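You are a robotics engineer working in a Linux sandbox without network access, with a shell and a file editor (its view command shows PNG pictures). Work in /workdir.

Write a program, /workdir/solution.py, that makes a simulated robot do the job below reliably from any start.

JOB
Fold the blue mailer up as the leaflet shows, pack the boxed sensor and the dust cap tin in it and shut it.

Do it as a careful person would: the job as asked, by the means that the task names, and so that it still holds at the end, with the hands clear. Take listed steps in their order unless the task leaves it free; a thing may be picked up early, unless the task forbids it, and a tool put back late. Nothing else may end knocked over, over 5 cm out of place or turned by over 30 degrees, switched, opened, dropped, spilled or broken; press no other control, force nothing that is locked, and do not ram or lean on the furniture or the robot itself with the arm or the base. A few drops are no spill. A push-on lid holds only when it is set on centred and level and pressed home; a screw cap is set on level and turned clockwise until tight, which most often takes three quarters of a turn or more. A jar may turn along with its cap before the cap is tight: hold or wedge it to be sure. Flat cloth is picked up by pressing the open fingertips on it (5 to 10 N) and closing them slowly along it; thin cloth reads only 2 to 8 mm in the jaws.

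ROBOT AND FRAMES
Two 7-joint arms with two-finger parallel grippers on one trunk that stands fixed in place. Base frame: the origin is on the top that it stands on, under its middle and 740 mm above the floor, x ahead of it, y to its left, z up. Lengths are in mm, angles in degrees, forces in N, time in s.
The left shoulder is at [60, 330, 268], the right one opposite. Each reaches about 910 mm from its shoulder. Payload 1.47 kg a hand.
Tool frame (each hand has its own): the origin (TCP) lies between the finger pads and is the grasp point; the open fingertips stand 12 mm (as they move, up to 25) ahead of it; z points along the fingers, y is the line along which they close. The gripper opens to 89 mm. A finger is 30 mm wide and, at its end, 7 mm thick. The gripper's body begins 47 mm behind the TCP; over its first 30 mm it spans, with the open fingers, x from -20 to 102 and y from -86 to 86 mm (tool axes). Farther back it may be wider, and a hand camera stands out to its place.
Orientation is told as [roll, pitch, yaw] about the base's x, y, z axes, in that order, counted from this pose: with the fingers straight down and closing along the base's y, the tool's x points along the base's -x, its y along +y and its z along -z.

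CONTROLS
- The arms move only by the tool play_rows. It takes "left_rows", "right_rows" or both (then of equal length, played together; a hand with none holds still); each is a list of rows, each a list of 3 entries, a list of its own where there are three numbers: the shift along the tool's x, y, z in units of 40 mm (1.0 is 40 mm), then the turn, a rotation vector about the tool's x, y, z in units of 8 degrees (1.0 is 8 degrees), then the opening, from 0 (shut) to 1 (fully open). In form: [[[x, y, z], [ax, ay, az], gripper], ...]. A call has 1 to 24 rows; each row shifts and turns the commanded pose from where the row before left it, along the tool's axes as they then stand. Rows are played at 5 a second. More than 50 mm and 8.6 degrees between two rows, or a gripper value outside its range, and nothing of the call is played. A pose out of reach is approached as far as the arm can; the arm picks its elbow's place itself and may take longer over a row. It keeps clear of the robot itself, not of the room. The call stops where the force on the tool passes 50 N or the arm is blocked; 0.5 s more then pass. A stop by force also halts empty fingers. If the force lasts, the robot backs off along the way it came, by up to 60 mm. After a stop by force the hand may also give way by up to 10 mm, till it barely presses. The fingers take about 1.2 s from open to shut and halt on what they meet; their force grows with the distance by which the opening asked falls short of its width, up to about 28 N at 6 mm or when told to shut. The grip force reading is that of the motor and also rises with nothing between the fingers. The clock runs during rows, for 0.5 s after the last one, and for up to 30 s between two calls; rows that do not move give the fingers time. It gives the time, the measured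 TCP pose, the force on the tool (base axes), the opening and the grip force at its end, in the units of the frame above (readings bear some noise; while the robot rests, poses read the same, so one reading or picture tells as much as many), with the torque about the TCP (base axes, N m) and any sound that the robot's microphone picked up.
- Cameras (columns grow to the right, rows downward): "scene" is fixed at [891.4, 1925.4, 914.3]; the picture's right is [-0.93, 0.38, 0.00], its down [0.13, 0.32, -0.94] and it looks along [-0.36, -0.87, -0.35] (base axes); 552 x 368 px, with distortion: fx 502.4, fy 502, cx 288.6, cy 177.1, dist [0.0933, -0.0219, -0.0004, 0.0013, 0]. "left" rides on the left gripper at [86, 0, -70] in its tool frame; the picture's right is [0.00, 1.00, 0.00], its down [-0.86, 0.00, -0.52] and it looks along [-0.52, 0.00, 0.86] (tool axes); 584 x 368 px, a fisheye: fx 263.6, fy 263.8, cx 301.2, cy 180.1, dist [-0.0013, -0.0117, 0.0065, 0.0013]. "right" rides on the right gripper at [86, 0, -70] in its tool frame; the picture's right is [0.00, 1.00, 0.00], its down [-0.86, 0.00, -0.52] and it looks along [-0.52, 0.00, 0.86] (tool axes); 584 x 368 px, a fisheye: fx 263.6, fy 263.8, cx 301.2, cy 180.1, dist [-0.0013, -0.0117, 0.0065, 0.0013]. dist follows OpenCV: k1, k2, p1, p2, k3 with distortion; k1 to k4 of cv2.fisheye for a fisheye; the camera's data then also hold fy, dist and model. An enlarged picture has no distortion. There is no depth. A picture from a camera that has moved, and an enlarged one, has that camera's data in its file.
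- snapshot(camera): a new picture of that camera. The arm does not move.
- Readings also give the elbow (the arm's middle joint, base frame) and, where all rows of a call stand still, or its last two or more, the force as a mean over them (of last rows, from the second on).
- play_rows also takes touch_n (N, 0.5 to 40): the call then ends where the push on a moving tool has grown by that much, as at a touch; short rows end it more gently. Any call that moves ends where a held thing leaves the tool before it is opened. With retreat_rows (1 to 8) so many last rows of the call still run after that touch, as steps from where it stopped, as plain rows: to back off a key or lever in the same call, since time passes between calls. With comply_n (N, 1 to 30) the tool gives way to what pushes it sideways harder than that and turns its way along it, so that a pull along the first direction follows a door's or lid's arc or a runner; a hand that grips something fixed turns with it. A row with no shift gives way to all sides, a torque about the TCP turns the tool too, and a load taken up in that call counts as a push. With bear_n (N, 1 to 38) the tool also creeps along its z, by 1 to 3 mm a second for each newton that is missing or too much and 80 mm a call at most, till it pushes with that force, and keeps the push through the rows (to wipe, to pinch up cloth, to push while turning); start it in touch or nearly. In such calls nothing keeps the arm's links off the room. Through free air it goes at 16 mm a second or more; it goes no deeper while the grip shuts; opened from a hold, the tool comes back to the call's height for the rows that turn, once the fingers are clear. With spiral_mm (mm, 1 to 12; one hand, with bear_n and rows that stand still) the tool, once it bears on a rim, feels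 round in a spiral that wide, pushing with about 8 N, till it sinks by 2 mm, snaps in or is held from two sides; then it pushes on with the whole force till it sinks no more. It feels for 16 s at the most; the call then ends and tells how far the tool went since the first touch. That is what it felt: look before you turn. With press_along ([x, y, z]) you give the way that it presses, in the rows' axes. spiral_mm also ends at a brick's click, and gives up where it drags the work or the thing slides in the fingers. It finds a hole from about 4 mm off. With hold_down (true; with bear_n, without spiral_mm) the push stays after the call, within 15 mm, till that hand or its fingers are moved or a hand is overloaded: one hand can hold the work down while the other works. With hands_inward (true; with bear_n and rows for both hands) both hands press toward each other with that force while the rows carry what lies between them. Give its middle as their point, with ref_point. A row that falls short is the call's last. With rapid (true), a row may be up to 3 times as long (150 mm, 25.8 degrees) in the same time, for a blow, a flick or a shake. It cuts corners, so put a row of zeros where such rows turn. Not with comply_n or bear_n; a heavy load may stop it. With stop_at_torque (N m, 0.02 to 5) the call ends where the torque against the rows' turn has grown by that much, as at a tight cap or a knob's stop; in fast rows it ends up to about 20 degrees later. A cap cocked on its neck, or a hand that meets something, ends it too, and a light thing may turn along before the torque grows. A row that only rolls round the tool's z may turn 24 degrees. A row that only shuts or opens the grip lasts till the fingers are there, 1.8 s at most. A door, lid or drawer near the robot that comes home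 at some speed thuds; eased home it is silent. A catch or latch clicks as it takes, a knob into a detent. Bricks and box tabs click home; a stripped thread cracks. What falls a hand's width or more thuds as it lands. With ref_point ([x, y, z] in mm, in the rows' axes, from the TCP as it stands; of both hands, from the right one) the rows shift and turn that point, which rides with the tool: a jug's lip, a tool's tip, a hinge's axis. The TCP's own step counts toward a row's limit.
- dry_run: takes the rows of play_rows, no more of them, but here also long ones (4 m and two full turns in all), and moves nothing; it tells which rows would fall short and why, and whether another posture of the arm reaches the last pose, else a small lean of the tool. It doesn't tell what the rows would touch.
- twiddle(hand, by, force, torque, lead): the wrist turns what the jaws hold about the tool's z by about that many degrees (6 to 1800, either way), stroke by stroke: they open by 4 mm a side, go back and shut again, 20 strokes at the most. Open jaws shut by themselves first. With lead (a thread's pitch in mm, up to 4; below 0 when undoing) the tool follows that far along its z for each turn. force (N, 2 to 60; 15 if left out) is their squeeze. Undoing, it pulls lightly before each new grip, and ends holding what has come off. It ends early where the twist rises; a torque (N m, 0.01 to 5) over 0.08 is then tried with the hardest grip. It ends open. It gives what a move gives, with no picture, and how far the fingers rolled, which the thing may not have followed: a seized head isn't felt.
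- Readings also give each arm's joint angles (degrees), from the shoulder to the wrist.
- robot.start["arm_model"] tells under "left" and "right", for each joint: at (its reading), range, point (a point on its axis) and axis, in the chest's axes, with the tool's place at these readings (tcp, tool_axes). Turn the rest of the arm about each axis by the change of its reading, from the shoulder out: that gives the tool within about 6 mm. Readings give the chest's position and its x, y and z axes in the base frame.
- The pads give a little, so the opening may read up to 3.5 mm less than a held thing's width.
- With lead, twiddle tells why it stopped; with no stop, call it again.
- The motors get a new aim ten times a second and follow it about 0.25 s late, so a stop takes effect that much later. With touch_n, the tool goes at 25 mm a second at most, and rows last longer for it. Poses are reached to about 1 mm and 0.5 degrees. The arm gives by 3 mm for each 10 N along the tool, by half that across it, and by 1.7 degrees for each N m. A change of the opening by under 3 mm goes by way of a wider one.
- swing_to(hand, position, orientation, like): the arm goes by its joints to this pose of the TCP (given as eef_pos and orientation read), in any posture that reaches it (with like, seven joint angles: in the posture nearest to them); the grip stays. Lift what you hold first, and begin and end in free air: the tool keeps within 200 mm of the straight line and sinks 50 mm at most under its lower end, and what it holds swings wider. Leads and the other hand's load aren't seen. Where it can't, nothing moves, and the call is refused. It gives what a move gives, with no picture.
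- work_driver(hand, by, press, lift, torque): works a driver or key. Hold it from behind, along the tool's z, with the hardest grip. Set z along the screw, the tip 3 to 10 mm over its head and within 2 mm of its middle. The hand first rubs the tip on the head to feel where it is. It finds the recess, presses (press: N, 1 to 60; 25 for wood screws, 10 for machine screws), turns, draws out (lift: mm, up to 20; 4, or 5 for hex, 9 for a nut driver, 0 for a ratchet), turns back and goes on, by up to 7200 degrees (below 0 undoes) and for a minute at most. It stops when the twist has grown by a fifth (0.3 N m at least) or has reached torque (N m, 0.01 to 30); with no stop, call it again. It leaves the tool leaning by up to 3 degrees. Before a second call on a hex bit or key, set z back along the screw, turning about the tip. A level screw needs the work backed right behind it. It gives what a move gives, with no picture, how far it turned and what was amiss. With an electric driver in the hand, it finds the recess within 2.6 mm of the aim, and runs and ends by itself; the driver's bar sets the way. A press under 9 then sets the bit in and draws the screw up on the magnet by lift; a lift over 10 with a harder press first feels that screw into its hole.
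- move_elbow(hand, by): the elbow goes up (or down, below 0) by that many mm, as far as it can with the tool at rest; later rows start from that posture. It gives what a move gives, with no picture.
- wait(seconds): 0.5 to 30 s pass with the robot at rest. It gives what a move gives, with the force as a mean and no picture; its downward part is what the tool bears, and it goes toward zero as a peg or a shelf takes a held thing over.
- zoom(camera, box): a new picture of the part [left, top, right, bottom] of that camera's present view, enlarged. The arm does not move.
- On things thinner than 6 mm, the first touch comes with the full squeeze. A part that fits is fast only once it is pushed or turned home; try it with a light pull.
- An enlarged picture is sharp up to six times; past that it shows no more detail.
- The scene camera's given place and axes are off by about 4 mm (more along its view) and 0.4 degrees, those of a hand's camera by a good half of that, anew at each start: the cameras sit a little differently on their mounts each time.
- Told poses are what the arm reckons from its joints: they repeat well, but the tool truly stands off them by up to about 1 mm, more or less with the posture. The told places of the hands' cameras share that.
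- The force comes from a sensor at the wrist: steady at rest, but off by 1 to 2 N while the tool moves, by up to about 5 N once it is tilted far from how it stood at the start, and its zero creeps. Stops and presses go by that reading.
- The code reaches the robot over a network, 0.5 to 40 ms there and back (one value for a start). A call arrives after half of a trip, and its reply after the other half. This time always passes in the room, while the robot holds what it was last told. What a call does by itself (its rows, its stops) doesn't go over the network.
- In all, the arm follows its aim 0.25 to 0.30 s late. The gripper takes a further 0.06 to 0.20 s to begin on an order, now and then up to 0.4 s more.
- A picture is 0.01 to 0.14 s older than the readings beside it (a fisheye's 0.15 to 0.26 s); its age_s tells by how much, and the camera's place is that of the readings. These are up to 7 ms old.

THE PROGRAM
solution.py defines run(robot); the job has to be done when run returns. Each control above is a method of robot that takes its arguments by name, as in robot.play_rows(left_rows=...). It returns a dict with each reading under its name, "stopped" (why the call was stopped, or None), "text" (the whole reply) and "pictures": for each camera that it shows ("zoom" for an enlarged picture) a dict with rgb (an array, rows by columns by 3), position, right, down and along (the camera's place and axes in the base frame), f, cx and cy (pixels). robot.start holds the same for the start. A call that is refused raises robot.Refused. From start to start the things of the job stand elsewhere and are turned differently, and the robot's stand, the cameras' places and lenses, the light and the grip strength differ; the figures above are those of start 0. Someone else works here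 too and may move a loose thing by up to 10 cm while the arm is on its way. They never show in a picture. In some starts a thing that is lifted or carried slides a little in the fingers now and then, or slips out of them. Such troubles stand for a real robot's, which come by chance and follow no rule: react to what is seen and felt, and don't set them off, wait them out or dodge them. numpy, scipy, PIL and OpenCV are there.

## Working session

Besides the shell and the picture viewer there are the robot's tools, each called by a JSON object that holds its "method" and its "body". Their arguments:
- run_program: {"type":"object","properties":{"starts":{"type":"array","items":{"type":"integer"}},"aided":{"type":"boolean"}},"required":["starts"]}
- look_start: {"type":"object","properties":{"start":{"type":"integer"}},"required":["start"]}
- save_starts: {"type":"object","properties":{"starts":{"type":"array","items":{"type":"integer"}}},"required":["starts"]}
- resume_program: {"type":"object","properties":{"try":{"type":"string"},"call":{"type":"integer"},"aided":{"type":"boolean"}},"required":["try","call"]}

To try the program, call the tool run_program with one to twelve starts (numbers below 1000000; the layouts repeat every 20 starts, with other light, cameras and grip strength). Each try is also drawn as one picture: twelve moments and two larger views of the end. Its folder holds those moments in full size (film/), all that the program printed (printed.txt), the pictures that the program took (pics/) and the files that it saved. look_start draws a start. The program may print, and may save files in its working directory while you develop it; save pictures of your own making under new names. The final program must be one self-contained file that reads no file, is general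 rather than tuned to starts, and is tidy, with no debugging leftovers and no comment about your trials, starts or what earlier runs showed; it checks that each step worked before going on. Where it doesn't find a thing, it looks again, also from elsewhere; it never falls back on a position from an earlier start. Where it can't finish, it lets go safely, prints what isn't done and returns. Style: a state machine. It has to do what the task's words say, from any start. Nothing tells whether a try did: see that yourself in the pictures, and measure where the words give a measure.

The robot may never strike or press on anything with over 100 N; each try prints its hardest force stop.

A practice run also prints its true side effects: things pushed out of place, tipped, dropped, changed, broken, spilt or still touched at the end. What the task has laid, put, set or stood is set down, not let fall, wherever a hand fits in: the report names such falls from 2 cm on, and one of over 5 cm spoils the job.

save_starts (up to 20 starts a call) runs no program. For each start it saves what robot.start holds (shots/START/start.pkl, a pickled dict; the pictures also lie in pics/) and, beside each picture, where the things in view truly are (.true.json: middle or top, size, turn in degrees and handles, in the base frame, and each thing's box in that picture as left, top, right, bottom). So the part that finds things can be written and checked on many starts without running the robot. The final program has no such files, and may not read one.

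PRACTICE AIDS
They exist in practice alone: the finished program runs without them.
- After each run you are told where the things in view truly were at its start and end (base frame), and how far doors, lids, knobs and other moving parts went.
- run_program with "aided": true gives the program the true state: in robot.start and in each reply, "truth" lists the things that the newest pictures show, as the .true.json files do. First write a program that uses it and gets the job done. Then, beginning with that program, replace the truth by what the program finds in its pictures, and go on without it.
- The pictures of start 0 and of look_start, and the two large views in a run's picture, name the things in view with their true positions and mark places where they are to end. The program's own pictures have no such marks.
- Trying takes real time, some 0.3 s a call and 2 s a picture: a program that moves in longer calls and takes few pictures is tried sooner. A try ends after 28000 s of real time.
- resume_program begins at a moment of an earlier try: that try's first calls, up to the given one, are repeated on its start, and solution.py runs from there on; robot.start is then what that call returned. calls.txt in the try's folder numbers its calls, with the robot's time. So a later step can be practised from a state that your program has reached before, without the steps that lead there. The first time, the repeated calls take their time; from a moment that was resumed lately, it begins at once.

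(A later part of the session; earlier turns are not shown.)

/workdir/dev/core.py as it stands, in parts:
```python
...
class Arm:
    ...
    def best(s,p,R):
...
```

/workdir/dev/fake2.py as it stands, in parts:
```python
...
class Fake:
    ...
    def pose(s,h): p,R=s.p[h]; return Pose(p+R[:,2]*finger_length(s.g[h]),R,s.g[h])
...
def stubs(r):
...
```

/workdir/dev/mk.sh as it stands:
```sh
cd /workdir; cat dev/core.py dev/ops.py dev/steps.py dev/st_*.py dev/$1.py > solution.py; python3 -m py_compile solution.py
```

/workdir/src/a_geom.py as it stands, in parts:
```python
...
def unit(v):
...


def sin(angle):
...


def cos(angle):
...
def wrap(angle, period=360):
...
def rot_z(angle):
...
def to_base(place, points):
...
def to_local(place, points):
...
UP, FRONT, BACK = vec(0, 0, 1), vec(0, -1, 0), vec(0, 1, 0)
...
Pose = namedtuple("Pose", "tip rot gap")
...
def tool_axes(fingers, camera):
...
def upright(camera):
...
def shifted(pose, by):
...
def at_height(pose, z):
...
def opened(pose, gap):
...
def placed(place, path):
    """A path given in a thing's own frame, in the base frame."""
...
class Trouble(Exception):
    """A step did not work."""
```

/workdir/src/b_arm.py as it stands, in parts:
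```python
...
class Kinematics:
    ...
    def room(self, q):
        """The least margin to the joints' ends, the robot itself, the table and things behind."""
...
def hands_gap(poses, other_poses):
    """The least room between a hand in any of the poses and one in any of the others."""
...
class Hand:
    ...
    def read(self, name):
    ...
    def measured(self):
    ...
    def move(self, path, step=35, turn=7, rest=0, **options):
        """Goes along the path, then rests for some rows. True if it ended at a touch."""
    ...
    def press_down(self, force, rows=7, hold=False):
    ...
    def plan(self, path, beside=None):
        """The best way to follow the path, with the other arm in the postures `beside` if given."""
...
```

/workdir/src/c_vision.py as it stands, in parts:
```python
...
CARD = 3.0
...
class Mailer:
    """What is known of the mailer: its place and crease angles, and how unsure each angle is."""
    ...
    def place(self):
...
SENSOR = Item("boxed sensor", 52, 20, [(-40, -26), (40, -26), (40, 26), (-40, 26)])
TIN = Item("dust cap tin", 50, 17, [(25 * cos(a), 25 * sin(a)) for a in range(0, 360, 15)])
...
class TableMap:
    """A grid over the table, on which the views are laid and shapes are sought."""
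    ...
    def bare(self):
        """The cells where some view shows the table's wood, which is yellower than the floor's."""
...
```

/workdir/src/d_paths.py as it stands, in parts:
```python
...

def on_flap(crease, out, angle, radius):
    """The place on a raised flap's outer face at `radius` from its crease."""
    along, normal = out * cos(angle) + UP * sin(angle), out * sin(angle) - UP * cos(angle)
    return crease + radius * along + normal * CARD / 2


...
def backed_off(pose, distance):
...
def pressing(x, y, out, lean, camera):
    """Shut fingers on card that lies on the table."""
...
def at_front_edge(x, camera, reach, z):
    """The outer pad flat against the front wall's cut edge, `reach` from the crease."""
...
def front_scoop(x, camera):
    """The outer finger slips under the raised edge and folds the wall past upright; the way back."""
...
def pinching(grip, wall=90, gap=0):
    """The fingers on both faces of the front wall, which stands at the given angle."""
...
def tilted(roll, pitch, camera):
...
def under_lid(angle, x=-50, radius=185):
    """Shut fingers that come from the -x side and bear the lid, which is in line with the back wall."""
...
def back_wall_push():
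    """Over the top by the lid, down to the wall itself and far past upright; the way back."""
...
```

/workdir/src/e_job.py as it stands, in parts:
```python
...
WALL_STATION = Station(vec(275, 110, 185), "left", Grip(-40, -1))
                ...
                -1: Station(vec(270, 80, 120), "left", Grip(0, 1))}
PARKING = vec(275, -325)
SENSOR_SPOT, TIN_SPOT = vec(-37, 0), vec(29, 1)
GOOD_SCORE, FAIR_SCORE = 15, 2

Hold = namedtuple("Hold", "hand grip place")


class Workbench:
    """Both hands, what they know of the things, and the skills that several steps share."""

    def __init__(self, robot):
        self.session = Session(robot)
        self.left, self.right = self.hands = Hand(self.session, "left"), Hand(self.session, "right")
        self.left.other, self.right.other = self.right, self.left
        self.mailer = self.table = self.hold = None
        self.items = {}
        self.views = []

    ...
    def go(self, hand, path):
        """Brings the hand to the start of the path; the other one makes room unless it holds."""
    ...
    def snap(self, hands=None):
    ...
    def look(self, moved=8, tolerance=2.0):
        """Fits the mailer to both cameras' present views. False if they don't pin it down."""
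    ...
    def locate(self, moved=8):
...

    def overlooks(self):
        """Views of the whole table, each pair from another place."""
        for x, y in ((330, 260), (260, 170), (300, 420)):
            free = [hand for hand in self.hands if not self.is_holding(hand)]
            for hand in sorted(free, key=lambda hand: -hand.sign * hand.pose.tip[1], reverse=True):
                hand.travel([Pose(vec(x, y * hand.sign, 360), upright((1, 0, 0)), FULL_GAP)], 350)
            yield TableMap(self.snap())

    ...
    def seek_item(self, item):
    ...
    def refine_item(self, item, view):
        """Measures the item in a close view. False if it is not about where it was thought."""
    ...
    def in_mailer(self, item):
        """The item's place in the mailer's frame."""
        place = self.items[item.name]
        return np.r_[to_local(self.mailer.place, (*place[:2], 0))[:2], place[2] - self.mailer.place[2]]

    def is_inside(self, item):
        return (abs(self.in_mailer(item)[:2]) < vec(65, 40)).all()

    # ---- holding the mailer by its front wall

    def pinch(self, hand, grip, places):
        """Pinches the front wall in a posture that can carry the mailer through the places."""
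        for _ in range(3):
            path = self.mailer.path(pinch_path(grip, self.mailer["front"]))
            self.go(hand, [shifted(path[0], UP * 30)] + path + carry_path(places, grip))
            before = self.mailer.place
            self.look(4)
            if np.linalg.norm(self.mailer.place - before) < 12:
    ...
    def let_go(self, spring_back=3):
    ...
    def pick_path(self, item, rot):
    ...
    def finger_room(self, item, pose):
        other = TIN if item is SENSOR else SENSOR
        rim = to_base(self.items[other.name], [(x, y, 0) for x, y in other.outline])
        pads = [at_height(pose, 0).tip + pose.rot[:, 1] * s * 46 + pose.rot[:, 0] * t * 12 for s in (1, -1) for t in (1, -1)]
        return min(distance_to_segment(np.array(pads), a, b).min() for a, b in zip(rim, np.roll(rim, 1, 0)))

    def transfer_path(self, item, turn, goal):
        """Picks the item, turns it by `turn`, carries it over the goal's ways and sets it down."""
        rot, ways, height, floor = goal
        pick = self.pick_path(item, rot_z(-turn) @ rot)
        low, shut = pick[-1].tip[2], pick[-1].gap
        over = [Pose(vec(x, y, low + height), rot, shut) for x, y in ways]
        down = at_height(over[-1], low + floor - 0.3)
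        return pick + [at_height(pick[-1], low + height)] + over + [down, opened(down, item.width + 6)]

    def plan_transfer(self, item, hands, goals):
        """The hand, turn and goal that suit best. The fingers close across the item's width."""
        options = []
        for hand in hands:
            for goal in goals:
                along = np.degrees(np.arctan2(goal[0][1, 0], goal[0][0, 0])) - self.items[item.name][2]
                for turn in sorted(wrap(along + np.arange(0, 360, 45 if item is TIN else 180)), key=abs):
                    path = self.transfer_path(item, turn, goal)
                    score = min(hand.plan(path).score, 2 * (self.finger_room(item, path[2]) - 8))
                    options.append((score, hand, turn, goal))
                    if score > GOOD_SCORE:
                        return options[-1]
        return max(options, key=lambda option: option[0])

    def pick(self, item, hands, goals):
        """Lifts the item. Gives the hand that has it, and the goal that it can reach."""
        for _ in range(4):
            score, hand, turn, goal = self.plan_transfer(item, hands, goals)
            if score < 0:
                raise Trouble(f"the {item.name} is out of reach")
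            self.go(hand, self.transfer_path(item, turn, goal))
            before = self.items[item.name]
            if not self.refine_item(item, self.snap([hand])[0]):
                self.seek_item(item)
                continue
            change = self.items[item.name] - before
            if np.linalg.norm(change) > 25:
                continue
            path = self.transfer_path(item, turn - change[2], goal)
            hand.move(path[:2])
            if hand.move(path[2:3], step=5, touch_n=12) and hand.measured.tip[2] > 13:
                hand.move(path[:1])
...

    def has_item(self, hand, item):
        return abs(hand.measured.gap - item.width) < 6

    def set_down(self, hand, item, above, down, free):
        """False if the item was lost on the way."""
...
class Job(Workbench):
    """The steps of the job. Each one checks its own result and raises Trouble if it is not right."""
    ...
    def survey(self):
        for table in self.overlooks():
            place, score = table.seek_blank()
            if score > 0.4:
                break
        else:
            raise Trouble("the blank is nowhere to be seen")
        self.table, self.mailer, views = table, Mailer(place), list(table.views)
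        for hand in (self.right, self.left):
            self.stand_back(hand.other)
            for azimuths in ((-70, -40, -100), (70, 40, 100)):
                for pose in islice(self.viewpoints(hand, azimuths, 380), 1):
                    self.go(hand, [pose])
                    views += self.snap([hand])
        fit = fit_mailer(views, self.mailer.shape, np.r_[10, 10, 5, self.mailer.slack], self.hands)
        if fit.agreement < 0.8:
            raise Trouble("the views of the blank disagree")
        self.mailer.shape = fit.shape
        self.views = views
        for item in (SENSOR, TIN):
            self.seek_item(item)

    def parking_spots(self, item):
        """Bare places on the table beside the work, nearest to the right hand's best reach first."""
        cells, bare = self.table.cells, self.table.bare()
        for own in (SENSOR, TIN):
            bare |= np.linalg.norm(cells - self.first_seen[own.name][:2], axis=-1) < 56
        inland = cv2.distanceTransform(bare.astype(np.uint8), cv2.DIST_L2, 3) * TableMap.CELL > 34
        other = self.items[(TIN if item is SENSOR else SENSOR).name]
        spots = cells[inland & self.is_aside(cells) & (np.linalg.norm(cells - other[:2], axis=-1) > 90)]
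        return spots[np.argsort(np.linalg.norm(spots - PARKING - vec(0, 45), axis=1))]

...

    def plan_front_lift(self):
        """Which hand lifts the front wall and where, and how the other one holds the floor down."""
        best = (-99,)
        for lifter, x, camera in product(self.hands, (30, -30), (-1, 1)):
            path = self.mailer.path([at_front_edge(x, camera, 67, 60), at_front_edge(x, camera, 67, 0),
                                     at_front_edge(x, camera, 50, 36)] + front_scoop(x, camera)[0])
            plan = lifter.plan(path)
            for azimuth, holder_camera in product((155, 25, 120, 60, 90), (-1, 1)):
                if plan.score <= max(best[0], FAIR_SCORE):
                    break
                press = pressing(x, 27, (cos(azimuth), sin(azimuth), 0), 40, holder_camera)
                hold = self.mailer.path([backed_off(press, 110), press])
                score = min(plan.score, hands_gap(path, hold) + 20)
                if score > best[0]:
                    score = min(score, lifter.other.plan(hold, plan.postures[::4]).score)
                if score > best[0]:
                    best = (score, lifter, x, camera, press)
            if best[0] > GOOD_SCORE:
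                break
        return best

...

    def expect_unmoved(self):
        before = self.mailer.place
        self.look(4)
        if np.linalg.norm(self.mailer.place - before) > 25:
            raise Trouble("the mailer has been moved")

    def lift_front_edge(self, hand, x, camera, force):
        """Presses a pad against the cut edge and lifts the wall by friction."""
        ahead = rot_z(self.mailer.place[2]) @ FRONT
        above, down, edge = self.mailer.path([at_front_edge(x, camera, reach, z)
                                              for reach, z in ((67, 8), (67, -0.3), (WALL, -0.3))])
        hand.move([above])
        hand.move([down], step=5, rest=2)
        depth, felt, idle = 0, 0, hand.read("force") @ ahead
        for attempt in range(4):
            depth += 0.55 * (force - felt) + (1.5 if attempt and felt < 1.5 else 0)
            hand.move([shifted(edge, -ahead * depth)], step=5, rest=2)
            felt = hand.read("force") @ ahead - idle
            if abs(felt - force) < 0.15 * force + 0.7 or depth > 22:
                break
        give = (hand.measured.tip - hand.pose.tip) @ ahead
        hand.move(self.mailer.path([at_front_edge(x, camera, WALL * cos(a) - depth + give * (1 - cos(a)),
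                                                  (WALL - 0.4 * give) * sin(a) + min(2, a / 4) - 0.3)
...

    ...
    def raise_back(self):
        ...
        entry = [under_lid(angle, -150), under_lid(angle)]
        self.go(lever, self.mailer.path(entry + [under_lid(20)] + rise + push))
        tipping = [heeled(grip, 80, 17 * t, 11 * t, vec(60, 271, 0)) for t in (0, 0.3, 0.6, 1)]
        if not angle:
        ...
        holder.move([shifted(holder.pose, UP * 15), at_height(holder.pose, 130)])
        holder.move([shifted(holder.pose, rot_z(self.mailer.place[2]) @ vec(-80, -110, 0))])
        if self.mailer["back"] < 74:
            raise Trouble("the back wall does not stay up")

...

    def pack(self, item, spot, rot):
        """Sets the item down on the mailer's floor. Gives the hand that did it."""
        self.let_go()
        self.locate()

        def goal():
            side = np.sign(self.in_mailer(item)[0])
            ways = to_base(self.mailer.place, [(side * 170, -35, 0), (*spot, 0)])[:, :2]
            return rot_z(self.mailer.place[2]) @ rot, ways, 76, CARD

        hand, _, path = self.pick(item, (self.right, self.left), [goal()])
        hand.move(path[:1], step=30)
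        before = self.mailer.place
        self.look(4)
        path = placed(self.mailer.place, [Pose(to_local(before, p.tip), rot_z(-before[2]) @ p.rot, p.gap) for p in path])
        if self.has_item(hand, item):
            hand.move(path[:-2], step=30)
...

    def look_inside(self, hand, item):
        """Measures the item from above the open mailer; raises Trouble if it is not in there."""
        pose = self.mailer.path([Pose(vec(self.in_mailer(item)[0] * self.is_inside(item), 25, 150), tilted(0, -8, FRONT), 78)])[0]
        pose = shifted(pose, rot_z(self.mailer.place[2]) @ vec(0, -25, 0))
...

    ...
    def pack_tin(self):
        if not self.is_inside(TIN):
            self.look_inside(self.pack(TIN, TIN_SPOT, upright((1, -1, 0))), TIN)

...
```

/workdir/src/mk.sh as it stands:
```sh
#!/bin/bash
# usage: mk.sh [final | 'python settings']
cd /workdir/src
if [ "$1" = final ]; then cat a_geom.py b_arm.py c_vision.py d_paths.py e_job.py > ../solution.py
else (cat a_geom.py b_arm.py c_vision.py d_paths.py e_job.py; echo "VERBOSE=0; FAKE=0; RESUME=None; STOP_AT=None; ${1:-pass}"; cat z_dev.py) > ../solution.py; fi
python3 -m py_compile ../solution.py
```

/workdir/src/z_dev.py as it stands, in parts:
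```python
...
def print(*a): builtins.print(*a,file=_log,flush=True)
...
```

```bash
cd /workdir; python3 - <<'E'
s=open('src/e_job.py').read()
a=s.index("    def parking_spots(self, item):"); b=s.index("    def plan_front_lift(self):")
s=s[:a]+'''    def parking_spot(self, item):
        """The bare place on the table, beside the work and within reach, that suits the item best."""
        cells, foot = self.table.cells, self.right.arm.foot[:2]
        inland = cv2.distanceTransform(self.bare.astype(np.uint8), cv2.DIST_L2, 3) * TableMap.CELL > 32
        aside = (cells[..., 1] < -278) & (np.linalg.norm(cells - foot, axis=-1) > 190)
        apart = np.linalg.norm(cells - self.items[partner(item).name][:2], axis=-1) > 78
        spots = cells[inland & aside & apart]
        if not len(spots):
            raise Trouble(f"there is no room to set the {item.name} aside")
        return spots[np.argmin(np.linalg.norm(spots - PARKING[item.name], axis=1))]

    def clear_table(self):
        """Sets the sensor and the tin aside, so that the blank has room."""
        def from_partners_spot(item):
            return np.linalg.norm(self.items[item.name][:2] - PARKING[partner(item).name])

        for item in sorted((SENSOR, TIN), key=from_partners_spot):
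            spot = self.parking_spot(item)
            if np.linalg.norm(self.items[item.name][:2] - spot) < 15:
                continue
            goals = [Goal(tool_axes(-UP * cos(lean) - out * sin(lean), camera * out), [spot], 32, 0)
                     for lean in (8, 22) for out in (vec(1, 0, 0), vec(0, 1, 0)) for camera in (1, -1)]
            hand, path = self.pick(item, goals)
            hand.move(path[:-2], step=30)
            if self.set_down(hand, item, *path[-3:]):
                self.items[item.name] = self.carried(item, path[0], path[-1])
            if not self.refine_item(item, self.snap([hand])[0]):
                self.seek_item(item)
            if np.linalg.norm(self.items[item.name][:2] - spot) > 15:
                raise Trouble(f"the {item.name} did not get to its place")

'''+s[b:]
s=s.replace("PARKING = vec(275, -325)","PARKING = {SENSOR.name: vec(295, -280), TIN.name: vec(290, -370)}")
s=s.replace('''Hold = namedtuple("Hold", "hand grip place")
''','''Hold = namedtuple("Hold", "hand grip place")
# Where an item is carried: the tool's axes there, the way, how high it is lifted and where it lands.
Goal = namedtuple("Goal", "rot way lift floor")


def partner(item):
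    return TIN if item is SENSOR else SENSOR


def heading(rot):
    return np.degrees(np.arctan2(rot[1, 0], rot[0, 0]))
''')
s=s.replace('''        for item in (SENSOR, TIN):
            self.seek_item(item)
''','''        self.bare = table.bare()
        for item in (SENSOR, TIN):
            self.seek_item(item)
            self.bare |= np.linalg.norm(table.cells - self.items[item.name][:2], axis=-1) < item.width + 5
''')
s=s.replace("self.mailer = self.table = self.hold = None","self.mailer = self.table = self.bare = self.hold = None")
s=s.replace('''        other = TIN if item is SENSOR else SENSOR
''','''        other = partner(item)
''')
a=s.index("    def transfer_path(self"); b=s.index("    def has_item(self")
s=s[:a]+'''    def transfer_path(self, item, turn, goal):
        """Picks the item, turns it by `turn` on the goal's way and sets it down."""
        pick = self.pick_path(item, rot_z(-turn) @ goal.rot)
        low, shut = pick[-1].tip[2], pick[-1].gap
        over = [Pose(vec(x, y, low + goal.lift), goal.rot, shut) for x, y in goal.way]
        down = at_height(over[-1], low + goal.floor - 0.3)
        return pick + [at_height(pick[-1], low + goal.lift)] + over + [down, opened(down, item.width + 6)]

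    def plan_transfer(self, item, goals):
        """The hand, turn and goal that suit best. The fingers close across the item's width."""
        options = []
        for hand, goal in product((self.right, self.left), goals):
            along = heading(goal.rot) - self.items[item.name][2]
            for turn in sorted(wrap(along + np.arange(0, 360, 45 if item is TIN else 180)), key=abs):
                path = self.transfer_path(item, turn, goal)
                score = min(hand.plan(path).score, 3 * (self.finger_room(item, path[2]) - 3))
                options.append((score, hand, turn, goal))
                if score > GOOD_SCORE:
                    return options[-1]
        return max(options, key=lambda option: option[0])

    def pick(self, item, goals):
        """Lifts the item. Gives the hand that has it, and its path from there to one of the goals."""
        for _ in range(4):
            score, hand, turn, goal = self.plan_transfer(item, goals)
            if score < 0:
                raise Trouble(f"the {item.name} is out of reach")
            self.go(hand, self.transfer_path(item, turn, goal))
            before = self.items[item.name]
            if not self.refine_item(item, self.snap([hand])[0]):
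                self.seek_item(item)
                continue
            change = self.items[item.name] - before
            if np.linalg.norm(change) > 25:
                continue
            path = self.transfer_path(item, turn - change[2], goal)
            hand.move(path[:2])
            if hand.move(path[2:3], step=5, touch_n=12) and hand.measured.tip[2] > path[2].tip[2] + 7:
                hand.move(path[:1])
                continue
            hand.move(path[3:4], rest=2)
            hand.move(path[4:5], step=25)
            if self.has_item(hand, item):
                return hand, path[4:]
            hand.move(path[:1])
        raise Trouble(f"the {item.name} could not be picked up")

    def carried(self, item, start, end):
        """The item's place after the hand has carried it from one pose to another."""
        return np.r_[end.tip[:2], self.items[item.name][2] + heading(end.rot) - heading(start.rot)]

'''+s[b:]
a=s.index("    def pack(self, item"); b=s.index("    def look_inside(self")
s=s[:a]+'''    def pack(self, item, spot, rot):
        """Sets the item down on the mailer's floor. Gives the hand that did it."""
        self.let_go()
        self.locate()
        way = to_base(self.mailer.place, [(np.sign(self.in_mailer(item)[0]) * 170, -35, 0), (*spot, 0)])
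        hand, path = self.pick(item, [Goal(rot_z(self.mailer.place[2]) @ rot, way[:, :2], 76, CARD)])
        hand.move(path[:2], step=30)
        before = self.mailer.place
        self.look(4)
        above, down, free = self.mailer.path([Pose(to_local(before, p.tip), rot_z(-before[2]) @ p.rot, p.gap)
                                              for p in path[-3:]])
        if self.set_down(hand, item, above, down, free):
            self.items[item.name] = self.carried(item, path[0], down)
        return hand

'''+s[b:]
s=s.replace("self.pack(TIN, TIN_SPOT, upright((1, -1, 0)))","self.pack(TIN, TIN_SPOT, tilted(0, -8, (1, -1, 0)))")
open('src/e_job.py','w').write(s)
E
cat dev/st_items.py
```

```text
def shift_item(j,h,name,to):
    t=j.truth[name]; c=A(*t['centre']); width=t['size'][1]; z=c[2]-t['size'][2]/2+4
    def path(a,b): 
        G=lambda p,yaw,zz,gap:(A(p[0],p[1],zz),Rz(yaw)@tool((0,0,-1),(1,0,0)),gap)
        return [G(c,a,z+40,78),G(c,a,z,78),G(c,a,z,width-6),G(c,a,z+35,width-6),G(to,b,z+35,width-6),G(to,b,4,width-6),G(to,b,4,72),G(to,b,70,72)]
    yaws=[t['yaw'],t['yaw']+180] if width!=t['size'][0] else range(0,360,45)
    P=max((path(a,b) for a in yaws for b in(0,180)),key=lambda P:h.plan(P)[0])
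    h.go(P,100); h.move(P[:2]); h.move(P[2:3],rest=2); h.show('grip'); h.move(P[3:5]); h.move(P[5:6],step=15); h.move(P[6:])
```

```bash
cd /workdir; python3 - <<'E'
s=open('src/e_job.py').read()
s=s.replace("Goal(tool_axes(-UP * cos(lean) - out * sin(lean), camera * out), [spot], 32, 0)","Goal(nodding(out, lean, camera), [spot], 32, 0)")
s=s.replace("for out in (vec(1, 0, 0), vec(0, 1, 0)) for camera","for out in ((1, 0, 0), (0, 1, 0)) for camera")
s=s.replace("tilted(0, -8, (1, -1, 0))","nodding((1, -1, 0), 8)").replace("tilted(0, -8, FRONT)","nodding(FRONT, 8)")
open('src/e_job.py','w').write(s)
s=open('src/d_paths.py').read()
s=s.replace('''def on_flap(''','''def nodding(out, lean, camera=1):
    """The tool's axes with the wrist leaning toward `out`, and the fingers opening across that."""
    return tool_axes(-(sin(lean) * unit(out) + cos(lean) * UP), camera * unit(out))


def on_flap(''',1)
open('src/d_paths.py','w').write(s)
E
V=1 timeout 550 python3 dev/fake2.py 0
```

```text
#### start 0
  swing left [330.  260.  372.4] ['survey', 'overlooks']
  swing right [ 330.  -260.   372.4] ['survey', 'overlooks']
== find the things t 33 cpu 0.3 [199.  81. 126.]
== make room t 64 cpu 0.8 [199.  81. 126.]
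== raise the front wall t 97 cpu 0.3 [199.  81. 126.]
== set the front wall t 129 cpu 0.1 [275. 110. 185.]
Could not raise the back wall: the right hand cannot reach its work.
Could not raise the back wall: the right hand cannot reach its work.
Could not raise the back wall: the right hand cannot reach its work.
Not done: raise the back wall, fold the left ears, lock the left wall, fold the right ears, lock the right wall, pack the sensor, pack the tin, fold the right wing, fold the tuck flap, fold the left wing, shut the lid.
t 155 calls 143 swings 2 warns 0 cpu 2
```

```bash
cd /workdir; cat dev/st_back.py; cat > /tmp/t1.py <<'E'
import sys; sys.argv=sys.argv[:1]
exec(open('/workdir/dev/fake2.py').read())
r=Fake(0); stubs(r); job=r.job=Job(r); job.mailer=Mailer(WALL_STATION.place); m=job.mailer
rise,push,back=back_wall_push()
P=m.path([under_lid(0,-150),under_lid(0),under_lid(20)]+rise+push)
hp=job.left.plan(m.path([pinching(WALL_STATION.grip)]))
print(hp)
for k in range(1,len(P)+1):
    print(k,P[k-1].tip,job.right.plan(P[:k]).score,job.right.plan(P[:k],hp.postures[-1:]).score,job.right.plan([at_height(P[0],142)]+P[:k]).score)
E
python3 /tmp/t1.py
```

```text
def rod(a,x=-50,r=185,z=8):
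    side=np.interp(a,[40,90,125],[-50,-35,-10]); pitch=np.interp(a,[40,90,140],[0,15,20])
    return (A(x,53.6+r*cd(a),max(z,1.5+r*sd(a))),tilted(side,pitch,(0,1,0)),0)
def heeled(rel,roll,pitch,about):
    return (about+Ry(roll)@Rx(-pitch)@(A(rel[0][0],-53.6,1.5)-about)+Ry(roll)@(rel[0]-A(rel[0][0],-53.6,1.5)),Ry(roll)@rel[1],0)
def back_wall(j,h,g,rel):
    path=[rod(0,-150),rod(0),rod(45),rod(90),rod(150,0,125)]; h.go(j.W(path),100); h.move(j.W(path[:1])); C=A(60,271,0)
    g.move(j.W([turned(rel,80)]+[heeled(turned(rel,80),17*t,11*t,C) for t in(.3,.6,1)]))
    h.move(j.W(path[1:2]),rest=2); h.show('under')
    g.move(j.W([heeled(turned(rel,80),17*t,11*t,C) for t in(.6,.3,0)]))
    P=lambda x,y,z,lean,gap=0:(A(x,y,z),tilted(lean,0,(-1,0,0)),gap)
    g.move([shifted(g.pose,(0,0,0),24)]); g.move(j.W([P(-40,-66,72,0,24),P(-10,-15,72,0),P(0,0,8,0)])); g.bear(33,6,hold_down=True); g.show('hold'); j.peek('held',True)
    h.move(j.W([rod(a) for a in range(10,71,10)]),step=25,rest=2); h.show('70'); j.peek('back 70')
    h.move(j.W([rod(a) for a in (55,40,28)]),step=35)
    w=hold_pose(185,-5,(1,0,0),12,1); g.move(j.W([P(0,0,25,0),(A(90,-5,25),tilted(8,0,(-0.5,1,0)),0),shifted(w,(0,0,15)),shifted(w,(0,0,5))])); g.bear(33,7,hold_down=True); g.show('hold'); j.peek('held 2',True)
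    up=[rod(a) for a in range(40,91,10)]+[rod(100,-40,175),rod(110,-25,155),rod(120,-10,135),rod(130,0,125),rod(140,0,125),rod(149,0,125)]
    h.move(j.W(up),step=30,rest=2); h.show('149'); j.peek('back 149')
    down=[rod(a,0,125) for a in (135,120,105,90)]+[(A(0,53.6+125*cd(a),125*sd(a)),tilted(-10,p,(0,1,0)),0) for a,p in((78,22),(60,35))]
    for t in (0,10,30):
        if t: h.move(j.W(down[::-1]+up[-1:])); j.robot.wait(seconds=t)
        h.move(j.W(down),step=40,rest=3); j.peek(f'free {t}',True)
    g.move([shifted(g.pose,(0,0,15)),shifted(g.pose,-g.R[:,2]*60+A(0,0,60))])
Plan(score=np.float64(24.70054486531401), postures=array([[ 27.7, -13.1,   6. , 163.2,   2.7,  29.9,  36.2]]))
1 [ 445.2 -114.6    8. ] 24.67343686182284 24.67343686182284 24.53897620581417
2 [ 345.6 -123.3    8. ] 24.67343686182284 24.67343686182284 24.53897620581417
3 [ 344.6 -112.2   64.8] 24.67343686182284 24.67343686182284 24.53897620581417
4 [341.8 -80.2 120.4] 24.67343686182284 24.67343686182284 24.53897620581417
5 [339.8 -57.5 143.2] 24.67343686182284 24.67343686182284 24.53897620581417
6 [337.5 -31.2 161.7] 24.67343686182284 24.67343686182284 24.53897620581417
7 [335.   -2.1 175.3] 24.67343686182284 24.67343686182284 24.53897620581417
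8 [332.3  29.  183.7] 24.67343686182284 24.67343686182284 24.53897620581417
9 [329.5  61.  186.5] 24.67343686182284 24.67343686182284 24.53897620581417
10 [316.9  90.4 173.8] 24.67343686182284 24.67343686182284 24.53897620581417
11 [300.1 109.9 142.5] 24.67343686182284 24.67343686182284 24.53897620581417
12 [277.   86.6  96.4] 24.67343686182284 24.67343686182284 24.53897620581417
13 [277.4  82.2  66. ] 24.67343686182284 24.67343686182284 24.53897620581417
14 [278.2  73.1  39.5] 24.67343686182284 24.67343686182284 24.53897620581417
15 [277.8  77.9  33.4] 24.67343686182284 6.6511849684860245 24.53897620581417
16 [277.4  83.1  27.8] 24.67343686182284 -99 24.53897620581417
```

```bash
cd /workdir; sed -i 's/self.go(lever, self.mailer.path(entry + \[under_lid(20)\] + rise + push))/self.go(lever, self.mailer.path(entry + [under_lid(20)] + rise))/' src/e_job.py; V=1 timeout 550 python3 dev/fake2.py 0
```

```text
#### start 0
  swing left [330.  260.  372.4] ['survey', 'overlooks']
  swing right [ 330.  -260.   372.4] ['survey', 'overlooks']
== find the things t 33 cpu 0.3 [199.  81. 126.]
== make room t 64 cpu 0.7 [199.  81. 126.]
== raise the front wall t 97 cpu 0.2 [199.  81. 126.]
== set the front wall t 129 cpu 0.1 [275. 110. 185.]
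== raise the back wall t 179 cpu 0.2 [275. 110. 185.]
  swing left [214.5 169.9 322.7] ['bring_to', 'pinch', 'go']
== fold the left ears t 226 cpu 0.3 [260.  30. 110.]
== lock the left wall t 250 cpu 0.1 [260.  30. 110.]
  swing left [290.  480.  365.2] ['pinch', 'go', 'stand_back']
== fold the right ears t 298 cpu 0.3 [260. -30.  70.]
== lock the right wall t 322 cpu 0.1 [260. -30.  70.]
== pack the sensor t 360 cpu 0.2 [260. -30.  70.]
  swing right [ 289.6 -362.4  314.5] ['pack', 'pick', 'go']
== pack the tin t 384 cpu 0.1 [260. -30.  70.]
  swing right [315.3 -50.1 314.6] ['bring_to', 'pinch', 'go']
== fold the right wing t 415 cpu 0.2 [270. -80.  60.]
  swing left [ 324.3 -111.4  319.7] ['bring_to', 'pinch', 'go']
== fold the tuck flap t 457 cpu 0.2 [270.  80. 120.]
== fold the left wing t 471 cpu 0.0 [270.  80. 120.]
  swing left [195.2  36.8 299.3] ['shut', 'go']
== shut the lid t 514 cpu 0.1 [270.  80. 120.]
The mailer is folded, packed and shut.
t 514 calls 375 swings 8 warns 0 cpu 3b_arm:268: UserWarning: Gimbal lock detected. Setting third angle to zero since it is not possible to uniquely determine all angles.
```

```bash
cd /workdir; timeout 550 python3 dev/fake2.py $(seq 1 19) 2>&1 | grep -v Gimbal | cut -c1-150
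```

```text
#### start 1
Could not raise the front wall: the front wall is out of reach.
Could not raise the front wall: the front wall is out of reach.
Could not raise the front wall: the front wall is out of reach.
Not done: raise the front wall, set the front wall, raise the back wall, fold the left ears, lock the left wall, fold the right ears, lock the right w
t 77 calls 65 swings 2 warns 0 cpu 1
#### start 2
  WARN call 133 t 199 left {'ik': -1, 'room': -42} ['raise_back']
  WARN call 139 t 205 left {'room': -26} ['bring_to', 'pinch', 'go', 'travel']
The mailer is folded, packed and shut.
t 534 calls 377 swings 7 warns 2 cpu 3
#### start 3
The mailer is folded, packed and shut.
t 536 calls 378 swings 8 warns 0 cpu 3
#### start 4
  WARN call 136 t 200 left {'ik': -1, 'room': -24} ['raise_back']
  WARN call 142 t 207 left {'room': -20} ['bring_to', 'pinch', 'go', 'travel']
The mailer is folded, packed and shut.
t 533 calls 380 swings 10 warns 2 cpu 4
#### start 5
The mailer is folded, packed and shut.
t 534 calls 378 swings 8 warns 0 cpu 3
#### start 6
The mailer is folded, packed and shut.
t 528 calls 377 swings 9 warns 0 cpu 3
#### start 7
The mailer is folded, packed and shut.
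t 522 calls 374 swings 5 warns 0 cpu 3
#### start 8
The mailer is folded, packed and shut.
t 519 calls 374 swings 7 warns 0 cpu 3
#### start 9
The mailer is folded, packed and shut.
t 524 calls 375 swings 8 warns 0 cpu 3
#### start 10
Could not raise the front wall: the front wall is out of reach.
Could not raise the front wall: the front wall is out of reach.
Could not raise the front wall: the front wall is out of reach.
Not done: raise the front wall, set the front wall, raise the back wall, fold the left ears, lock the left wall, fold the right ears, lock the right w
t 73 calls 60 swings 3 warns 0 cpu 2
#### start 11
The mailer is folded, packed and shut.
t 526 calls 376 swings 9 warns 0 cpu 3
#### start 12
Could not raise the front wall: the front wall is out of reach.
Could not raise the front wall: the front wall is out of reach.
Could not raise the front wall: the front wall is out of reach.
Not done: raise the front wall, set the front wall, raise the back wall, fold the left ears, lock the left wall, fold the right ears, lock the right w
t 75 calls 65 swings 2 warns 0 cpu 2
#### start 13
The mailer is folded, packed and shut.
t 521 calls 376 swings 9 warns 0 cpu 3
#### start 14
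  WARN call 131 t 188 left {'ik': -1, 'room': -18} ['raise_back']
  WARN call 137 t 195 left {'room': -19} ['bring_to', 'pinch', 'go', 'travel']
The mailer is folded, packed and shut.
t 521 calls 375 swings 13 warns 2 cpu 3
#### start 15
  WARN call 137 t 204 left {'ik': -1, 'room': -16} ['raise_back']
  WARN call 143 t 211 left {'room': -18} ['bring_to', 'pinch', 'go', 'travel']
The mailer is folded, packed and shut.
t 537 calls 381 swings 12 warns 2 cpu 4
#### start 16
Could not raise the front wall: the front wall is out of reach.
Could not raise the front wall: the front wall is out of reach.
Could not raise the front wall: the front wall is out of reach.
Not done: raise the front wall, set the front wall, raise the back wall, fold the left ears, lock the left wall, fold the right ears, lock the right w
t 75 calls 64 swings 1 warns 0 cpu 2
#### start 17
The mailer is folded, packed and shut.
t 518 calls 369 swings 6 warns 0 cpu 3
#### start 18
The mailer is folded, packed and shut.
t 532 calls 379 swings 9 warns 0 cpu 4
#### start 19
Could not set the front wall: neither hand can carry the mailer from where it is.
  WARN call 85 t 102 left {'room': 0} ['withdraw']
Could not set the front wall: neither hand can carry the mailer from where it is.
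Could not set the front wall: neither hand can carry the mailer from where it is.
Not done: set the front wall, raise the back wall, fold the left ears, lock the left wall, fold the right ears, lock the right wall, pack the sensor, 
t 103 calls 92 swings 4 warns 1 cpu 3
```

```bash
cd /workdir; python3 - <<'E'
s=open('src/e_job.py').read()
s=s.replace('''        holder.move([shifted(holder.pose, rot_z(self.mailer.place[2]) @ vec(-80, -110, 0))])
''','')
open('src/e_job.py','w').write(s)
E
cat > /tmp/t1.py <<'E'
import sys; sys.argv=sys.argv[:1]
exec(open('/workdir/dev/fake2.py').read())
for n in (1,12,16,10):
    r=Fake(n); stubs(r); job=r.job=Job(r); t=r.tr['blue mailer']; job.mailer=m=Mailer(vec(*t['centre'][:2],t['yaw'])); print('##',n,m.place)
    for lifter, x, camera in product(job.hands, (30, -30), (-1, 1)):
        path = m.path([at_front_edge(x, camera, 67, 60), at_front_edge(x, camera, 67, 0),at_front_edge(x, camera, 50, 36)] + front_scoop(x, camera)[0])
        plan = lifter.plan(path); o=[]
        for az, hc in product((155, 25, 120, 60, 90), (-1, 1)):
            press = pressing(x, 27, (cos(az), sin(az), 0), 40, hc); hold = m.path([backed_off(press, 110), press])
            o.append((round(hands_gap(path,hold)),round(lifter.other.plan(hold).score),round(lifter.other.plan(hold,plan.postures[::4]).score) if plan.postures is not None else None))
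        print(lifter.side,x,camera,round(plan.score),round(lifter.plan(path[:3]).score),round(lifter.plan(path[3:]).score),o if plan.postures is not None else '')
for n in range(20):
    r=Fake(n); stubs(r); job=r.job=Job(r); t=r.tr['blue mailer']; job.mailer=m=Mailer(vec(*t['centre'][:2],t['yaw'])); b=job.plan_front_lift(); print(n,round(b[0]),*((b[1].side,b[2],b[3]) if len(b)>1 else ()),end=' | ')
E
python3 /tmp/t1.py
```

```text
## 1 [243. 254. -29.]
left 30 -1 21 21 23 [(19, -99, -99), (19, -99, -99), (19, -99, -99), (19, -99, -99), (25, -99, -99), (25, -99, -99), (25, -99, -99), (25, -99, -99), (26, -99, -99), (26, -99, -99)]
left 30 1 19 19 23 [(19, -99, -99), (19, -99, -99), (19, -99, -99), (19, -99, -99), (25, -99, -99), (25, -99, -99), (25, -99, -99), (25, -99, -99), (26, -99, -99), (26, -99, -99)]
left -30 -1 0 0 5 [(19, -99, -99), (19, -99, -99), (19, -99, -99), (19, -99, -99), (25, -99, -99), (25, -99, -99), (25, -99, -99), (25, -99, -99), (26, -99, -99), (26, -99, -99)]
left -30 1 -2 -2 6 [(19, -99, -99), (19, -99, -99), (19, -99, -99), (19, -99, -99), (25, -99, -99), (25, -99, -99), (25, -99, -99), (25, -99, -99), (26, -99, -99), (26, -99, -99)]
right 30 -1 -99 11 -99 
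right 30 1 -1 20 -99 [(19, -99, -99), (19, -99, -99), (19, 25, 25), (19, 25, 25), (25, 24, 24), (25, 24, 24), (25, 25, 25), (25, 25, 25), (26, 25, 25), (26, 25, 25)]
right -30 -1 -99 -99 -99 
right -30 1 -99 -99 -99 
## 12 [272. 335. 100.]
left 30 -1 25 25 25 [(19, -99, -99), (19, -99, -99), (19, -99, -99), (19, -99, -99), (25, -99, -99), (25, -99, -99), (25, -99, -99), (25, -99, -99), (26, -99, -99), (26, -99, -99)]
left 30 1 25 25 25 [(19, -99, -99), (19, -99, -99), (19, -99, -99), (19, -99, -99), (25, -99, -99), (25, -99, -99), (25, -99, -99), (25, -99, -99), (26, -99, -99), (26, -99, -99)]
left -30 -1 25 25 25 [(19, -99, -99), (19, -99, -99), (19, -99, -99), (19, -99, -99), (25, -99, -99), (25, -99, -99), (25, -99, -99), (25, -99, -99), (26, -99, -99), (26, -99, -99)]
left -30 1 25 25 25 [(19, -99, -99), (19, -99, -99), (19, -99, -99), (19, -99, -99), (25, -99, -99), (25, -99, -99), (25, -99, -99), (25, -99, -99), (26, -99, -99), (26, -99, -99)]
right 30 -1 -99 -99 -99 
right 30 1 -99 -99 -99 
right -30 -1 -99 -99 -99 
right -30 1 -99 -99 -99 
## 16 [284. 242.  88.]
left 30 -1 25 25 25 [(19, -99, -99), (19, -99, -99), (19, -99, -99), (19, -99, -99), (25, -99, -99), (25, -99, -99), (25, -99, -99), (25, -99, -99), (26, -99, -99), (26, -99, -99)]
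left 30 1 25 25 25 [(19, -99, -99), (19, -99, -99), (19, -99, -99), (19, -99, -99), (25, -99, -99), (25, -99, -99), (25, -99, -99), (25, -99, -99), (26, -99, -99), (26, -99, -99)]
left -30 -1 25 25 25 [(19, -10, -10), (19, -99, -99), (19, -99, -99), (19, -99, -99), (25, -5, -5), (25, -99, -99), (25, -99, -99), (25, -99, -99), (26, -17, -17), (26, 2, -6)]
left -30 1 25 25 25 [(19, -10, -10), (19, -99, -99), (19, -99, -99), (19, -99, -99), (25, -5, -5), (25, -99, -99), (25, -99, -99), (25, -99, -99), (26, -17, -17), (26, 2, -6)]
right 30 -1 -99 20 -99 
right 30 1 -99 24 -99 
right -30 -1 -99 20 -99 
right -30 1 -99 24 -99 
## 10 [  44. -161. -167.]
left 30 -1 -99 -99 -99 
left 30 1 -99 -99 -99 
left -30 -1 -99 -99 -99 
left -30 1 -99 -99 -99 
right 30 -1 -99 -99 -99 
right 30 1 -99 -99 -99 
right -30 -1 -99 -99 -99 
right -30 1 -99 -99 -99 
0 19 left 30 -1 | 1 -99 | 2 23 right 30 1 | 3 17 left -30 -1 | 4 20 right 30 -1 | 5 20 right 30 -1 | 6 16 left 30 -1 | 7 24 left 30 -1 | 8 17 left 30 -1 | 9 10 left -30 -1 | 10 -99 | 11 7 left -30 -1 | 12 -99 | 13 20 left 30 -1 | 14 17 left 30 -1 | 15 14 left -30 -1 | 16 -5 left -30 -1 | 17 23 right 30 1 | 18 23 right -30 1 | 19 4 left 30 1 | 
```

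```bash
cd /workdir; grep -l -i "drag" dev/*.py runs/*/solution.py | head; grep -n -i -A14 "def drag" dev/*.py | head -60
```

```text
runs/013_start9/solution.py
```

```bash
cd /workdir; python3 - <<'E'
from PIL import Image
ims=[Image.open(f'shots/{n}/pics/'+[f for f in sorted(__import__('os').listdir(f'shots/{n}/pics')) if f.endswith('scene.png')][0]).convert('RGB') for n in (1,12,10,19)]
W=Image.new('RGB',(552*2,368*2))
for i,im in enumerate(ims): W.paste(im,((i%2)*552,(i//2)*368))
W.save('/tmp/a.png')
E
```

```text
(no output)
```

View /tmp/a.png

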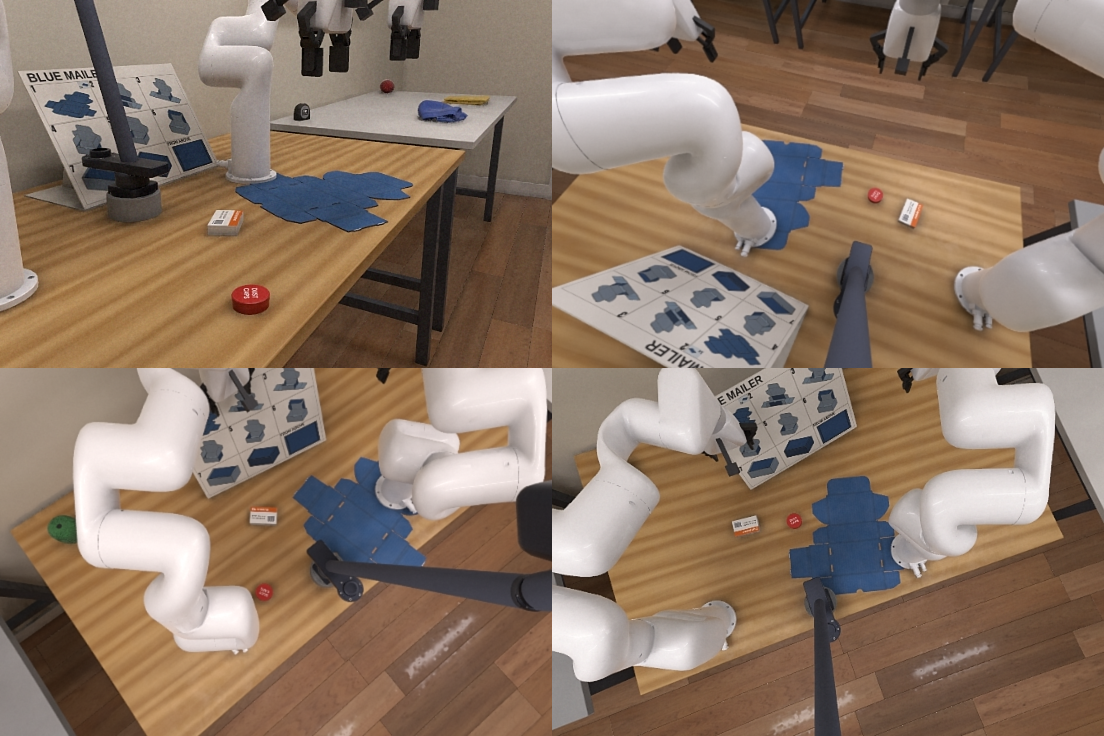

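```bash
cd /workdir; grep -n -i -B22 -A14 "drag" runs/013_start9/solution.py | cut -c1-260 | tail -60; cat runs/013_start9/log.txt runs/013_start9/printed.txt 2>/dev/null | cut -c1-220 | tail -30
```

```text
120-        pts=np.stack([P[:,4],P[:,6],t-R[:,:,2]*247,t-R[:,:,2]*100,(P[:,3]+2*P[:,4])/3],1)
121-        d=np.hstack([seg_dist(pts,foot[:,None],sh[:,None]+A(0,0,20))-105,seg_dist(pts[:,:4],sh[:,None],P[:,2][:,None])-105])
122-        d=np.minimum(d.min(1),np.minimum(P[:,3,2]-80,np.minimum(P[:,4,2],pts[:,2,2])-55))
123-        return d
124-    def all(s,p,R,n=96,seed=0):
125-        rng=np.random.default_rng(seed)
126-        lo=A(-120,-90,-120,60,-170,-80,-170); hi=A(170,90,120,170,170,150,170)
127-        q,e=s.ik(p,R,lo+(hi-lo)*rng.random((n,7)),pull=0.2)
128-        q=q[e<2e-3]
129-        if not len(q): return q,np.zeros(0)
130-        sc=np.minimum(np.minimum(s.margin(q),35),s.clear(q)/1.5)-0.03*abs(q[:,2])-0.02*abs(q[:,4])
131-        o=np.argsort(-sc); return q[o],sc[o]
132-    def best(s,p,R):
133-        q,sc=s.all(p,R); return q[0] if len(q) else None
134-def run(robot):
135-    b=Bot(robot); arm={h:Arm(robot.start,h) for h in('left','right')}
136-    c,M=b.frame()
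137-    W=lambda x,y,z:c+M@A(x,y,z)
138-    down=lambda R:list(R.T@A(0,0,-1))
139-    h='left'; R=M@tool((0,0,-1),(0,-1,0)); p=W(0,0,15.3)
140-    b.swing(h,p+A(0,0,100),R,arm[h].best(p,R)); b.move(h,[(p+A(0,0,5),R)])
141-    b.still(h,6,bear_n=12); b.show(h,'press'); p=b.cmd[h][0]
142:    b.move(h,[(A(240,50,p[2]),Rz(90)@tool((0,0,-1),(0,-1,0)))],step=12,turn=3,bear_n=12); b.show(h,'dragged'); b.snap('scene'); print(b.angles())
143-    b.move(h,[(b.cmd[h][0]+A(0,0,100),None,0)])
144-    c,M=b.frame()
145-    RL=M@tool((-sd(35),0,-cd(35)),(0,1,0))
146-    p=W(35,40,6)-RL[:,2]*25
147-    b.swing('left',p+A(0,0,100),RL,arm['left'].best(p,RL))
148-    r=b.move('left',[(p+A(0,0,12),RL,0)])
149-    r=b.still('left',8,bear_n=34,hold_down=True,press_along=down(RL)); b.show('left','hold')
150-    h='right'
151-    RR=M@tool((0,sd(5),-cd(5)),(-1,0,0)); sg=np.sign(RR[:,1]@M[:,1]); off=A(0,-sg*44.4,tipz(88.8)-1.5)
152-    X=-45
153-    p=W(X,-120,1.5)-RR@off
154-    b.swing(h,p+A(0,0,100),RR,arm[h].best(p,RR))
155-    b.move(h,[(p+A(0,0,3),RR)])
156-    b.still(h,8,bear_n=3,press_along=down(RR)); b.show(h,'down')
[press] t7.2 left p[229.2, 175.7, 14.9] e[0. 0. 0.] F[-1.7, 1.0, 12.7] gap89.2 
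[dragged] t9.9 left p[239.3, 52.6, 14.4] e[0. 0. 0.] F[-0.6, 5.5, 13.2] gap89.6 
box [240.0, 108.0, 2.0] 96.0 tilt0 bw=0 fw=0 lbe=0 lfe=0 liw=0 llw=0 low=0 lwt=0 l=-0 rbe=0 rfe=0 row=0
[hold] t21.1 left p[195.4, 153.1, 23.6] e[0. 0. 0.] F[3.0, 0.7, 33.8] gap0.0 
[down] t30.8 right p[322.1, 71.4, 15.7] e[0. 0. 0.] F[0.0, -0.6, 2.8] gap89.2 
[7] t31.6 right p[315.4, 70.7, 16.1] e[0.3 0.  0.7] F[1.0, -1.5, 4.5] gap88.8 
[10] t32.4 right p[314.9, 70.5, 16.1] e[2.7 0.1 0.7] F[5.2, 1.0, 1.9] gap88.8 
[13] t33.1 right p[313.1, 69.3, 16.0] e[ 3.9 -0.7  0.6] F[8.4, -0.5, 1.5] gap89.2 
10 angle 9.0 tip [ -47.8 -110.1   11. ] F [2.1 6.7 0.8] M 109 box [238.0, 107.0, 2.0] 95.0 ear 0.2
20 angle -0.0 tip [ -45.5 -103.5   20.5] F [0.  0.1 0.3] M 17 box [237.0, 107.0, 2.0] 95.0 ear 0.2
```

```bash
cd /workdir; python3 - <<'E'
s=open('src/e_job.py').read()
s=s.replace('''    # ---- holding the mailer by its front wall
''','''    def drag(self, goal):
        """One stroke of the open fingertips on the flat blank; it follows them about half the way."""
        start = self.mailer.place
        shift = unit(goal[:2] - start[:2]) * min(130, 1.5 * np.linalg.norm(goal[:2] - start[:2]))
        end = start + np.r_[shift, np.clip(wrap(goal[2] - start[2]), -20, 20)]
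        best = (FAIR_SCORE, None, None)
        for spot, hand, azimuth in product(((0, 0), (0, 120), (140, 0), (-140, 0)), self.hands, range(0, 360, 90)):
            press = Pose(vec(*spot, CARD), upright((cos(azimuth), sin(azimuth), 0)), 60)
            path = placed(start, [at_height(press, 50), shifted(press, UP * 4)]) + placed(end, [press])
            best = max(best, (hand.plan(path).score, hand, path), key=lambda option: option[0])
            if best[0] > GOOD_SCORE:
                break
        _, hand, path = best
        if hand is None:
            raise Trouble("the blank is out of reach")
        self.go(hand, path)
        self.expect_unmoved()
        hand.move(path[1:2])
        hand.press_down(10, rows=5)
        hand.move([at_height(path[2], hand.pose.tip[2])], step=12, turn=3, bear_n=10)
        hand.move([at_height(hand.pose, 20), at_height(hand.pose, 200)])
        self.mailer.shape[:3] = (start + end) / 2
        self.locate(30)

    # ---- holding the mailer by its front wall
''')
a=s.index("    def expect_unmoved(self):"); b=s.index("    def lift_front_edge(")
blk=s[a:b]; s=s[:a]+s[b:]
s=s.replace("    def overlooks(self):",blk+"    def overlooks(self):")
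s=s.replace('''        self.locate()
        score, *choice = self.plan_front_lift()
        if score < FAIR_SCORE:
            raise Trouble("the front wall is out of reach")
''','''        self.locate()
        for _ in range(10):
            score, *choice = self.plan_front_lift()
            if score > 2 * FAIR_SCORE:
                break
            self.drag(LIFT_PLACE)
        else:
            raise Trouble("the front wall stays out of reach")
''')
s=s.replace('''PARKING = {''','''LIFT_PLACE = vec(250, 100, 100)
PARKING = {''')
open('src/e_job.py','w').write(s)
E
V=0 timeout 550 python3 dev/fake2.py 1 12 16 2 4 14 15 2>&1 | grep -v Gimbal | cut -c1-150
```

```text
#### start 1
  WARN call 95 t 120 right {'ik': -1} ['raise_front']
The mailer is folded, packed and shut.
t 551 calls 392 swings 11 warns 1 cpu 3
#### start 12
The mailer is folded, packed and shut.
t 565 calls 411 swings 8 warns 0 cpu 5
#### start 16
The mailer is folded, packed and shut.
t 546 calls 390 swings 9 warns 0 cpu 4
#### start 2
The mailer is folded, packed and shut.
t 533 calls 376 swings 7 warns 0 cpu 3
#### start 4
The mailer is folded, packed and shut.
t 532 calls 379 swings 10 warns 0 cpu 4
#### start 14
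The mailer is folded, packed and shut.
t 520 calls 374 swings 13 warns 0 cpu 3
#### start 15
The mailer is folded, packed and shut.
t 536 calls 380 swings 12 warns 0 cpu 4
```

```bash
cd /workdir; src/mk.sh 'TRIES=1'
```

```text
(no output)
```

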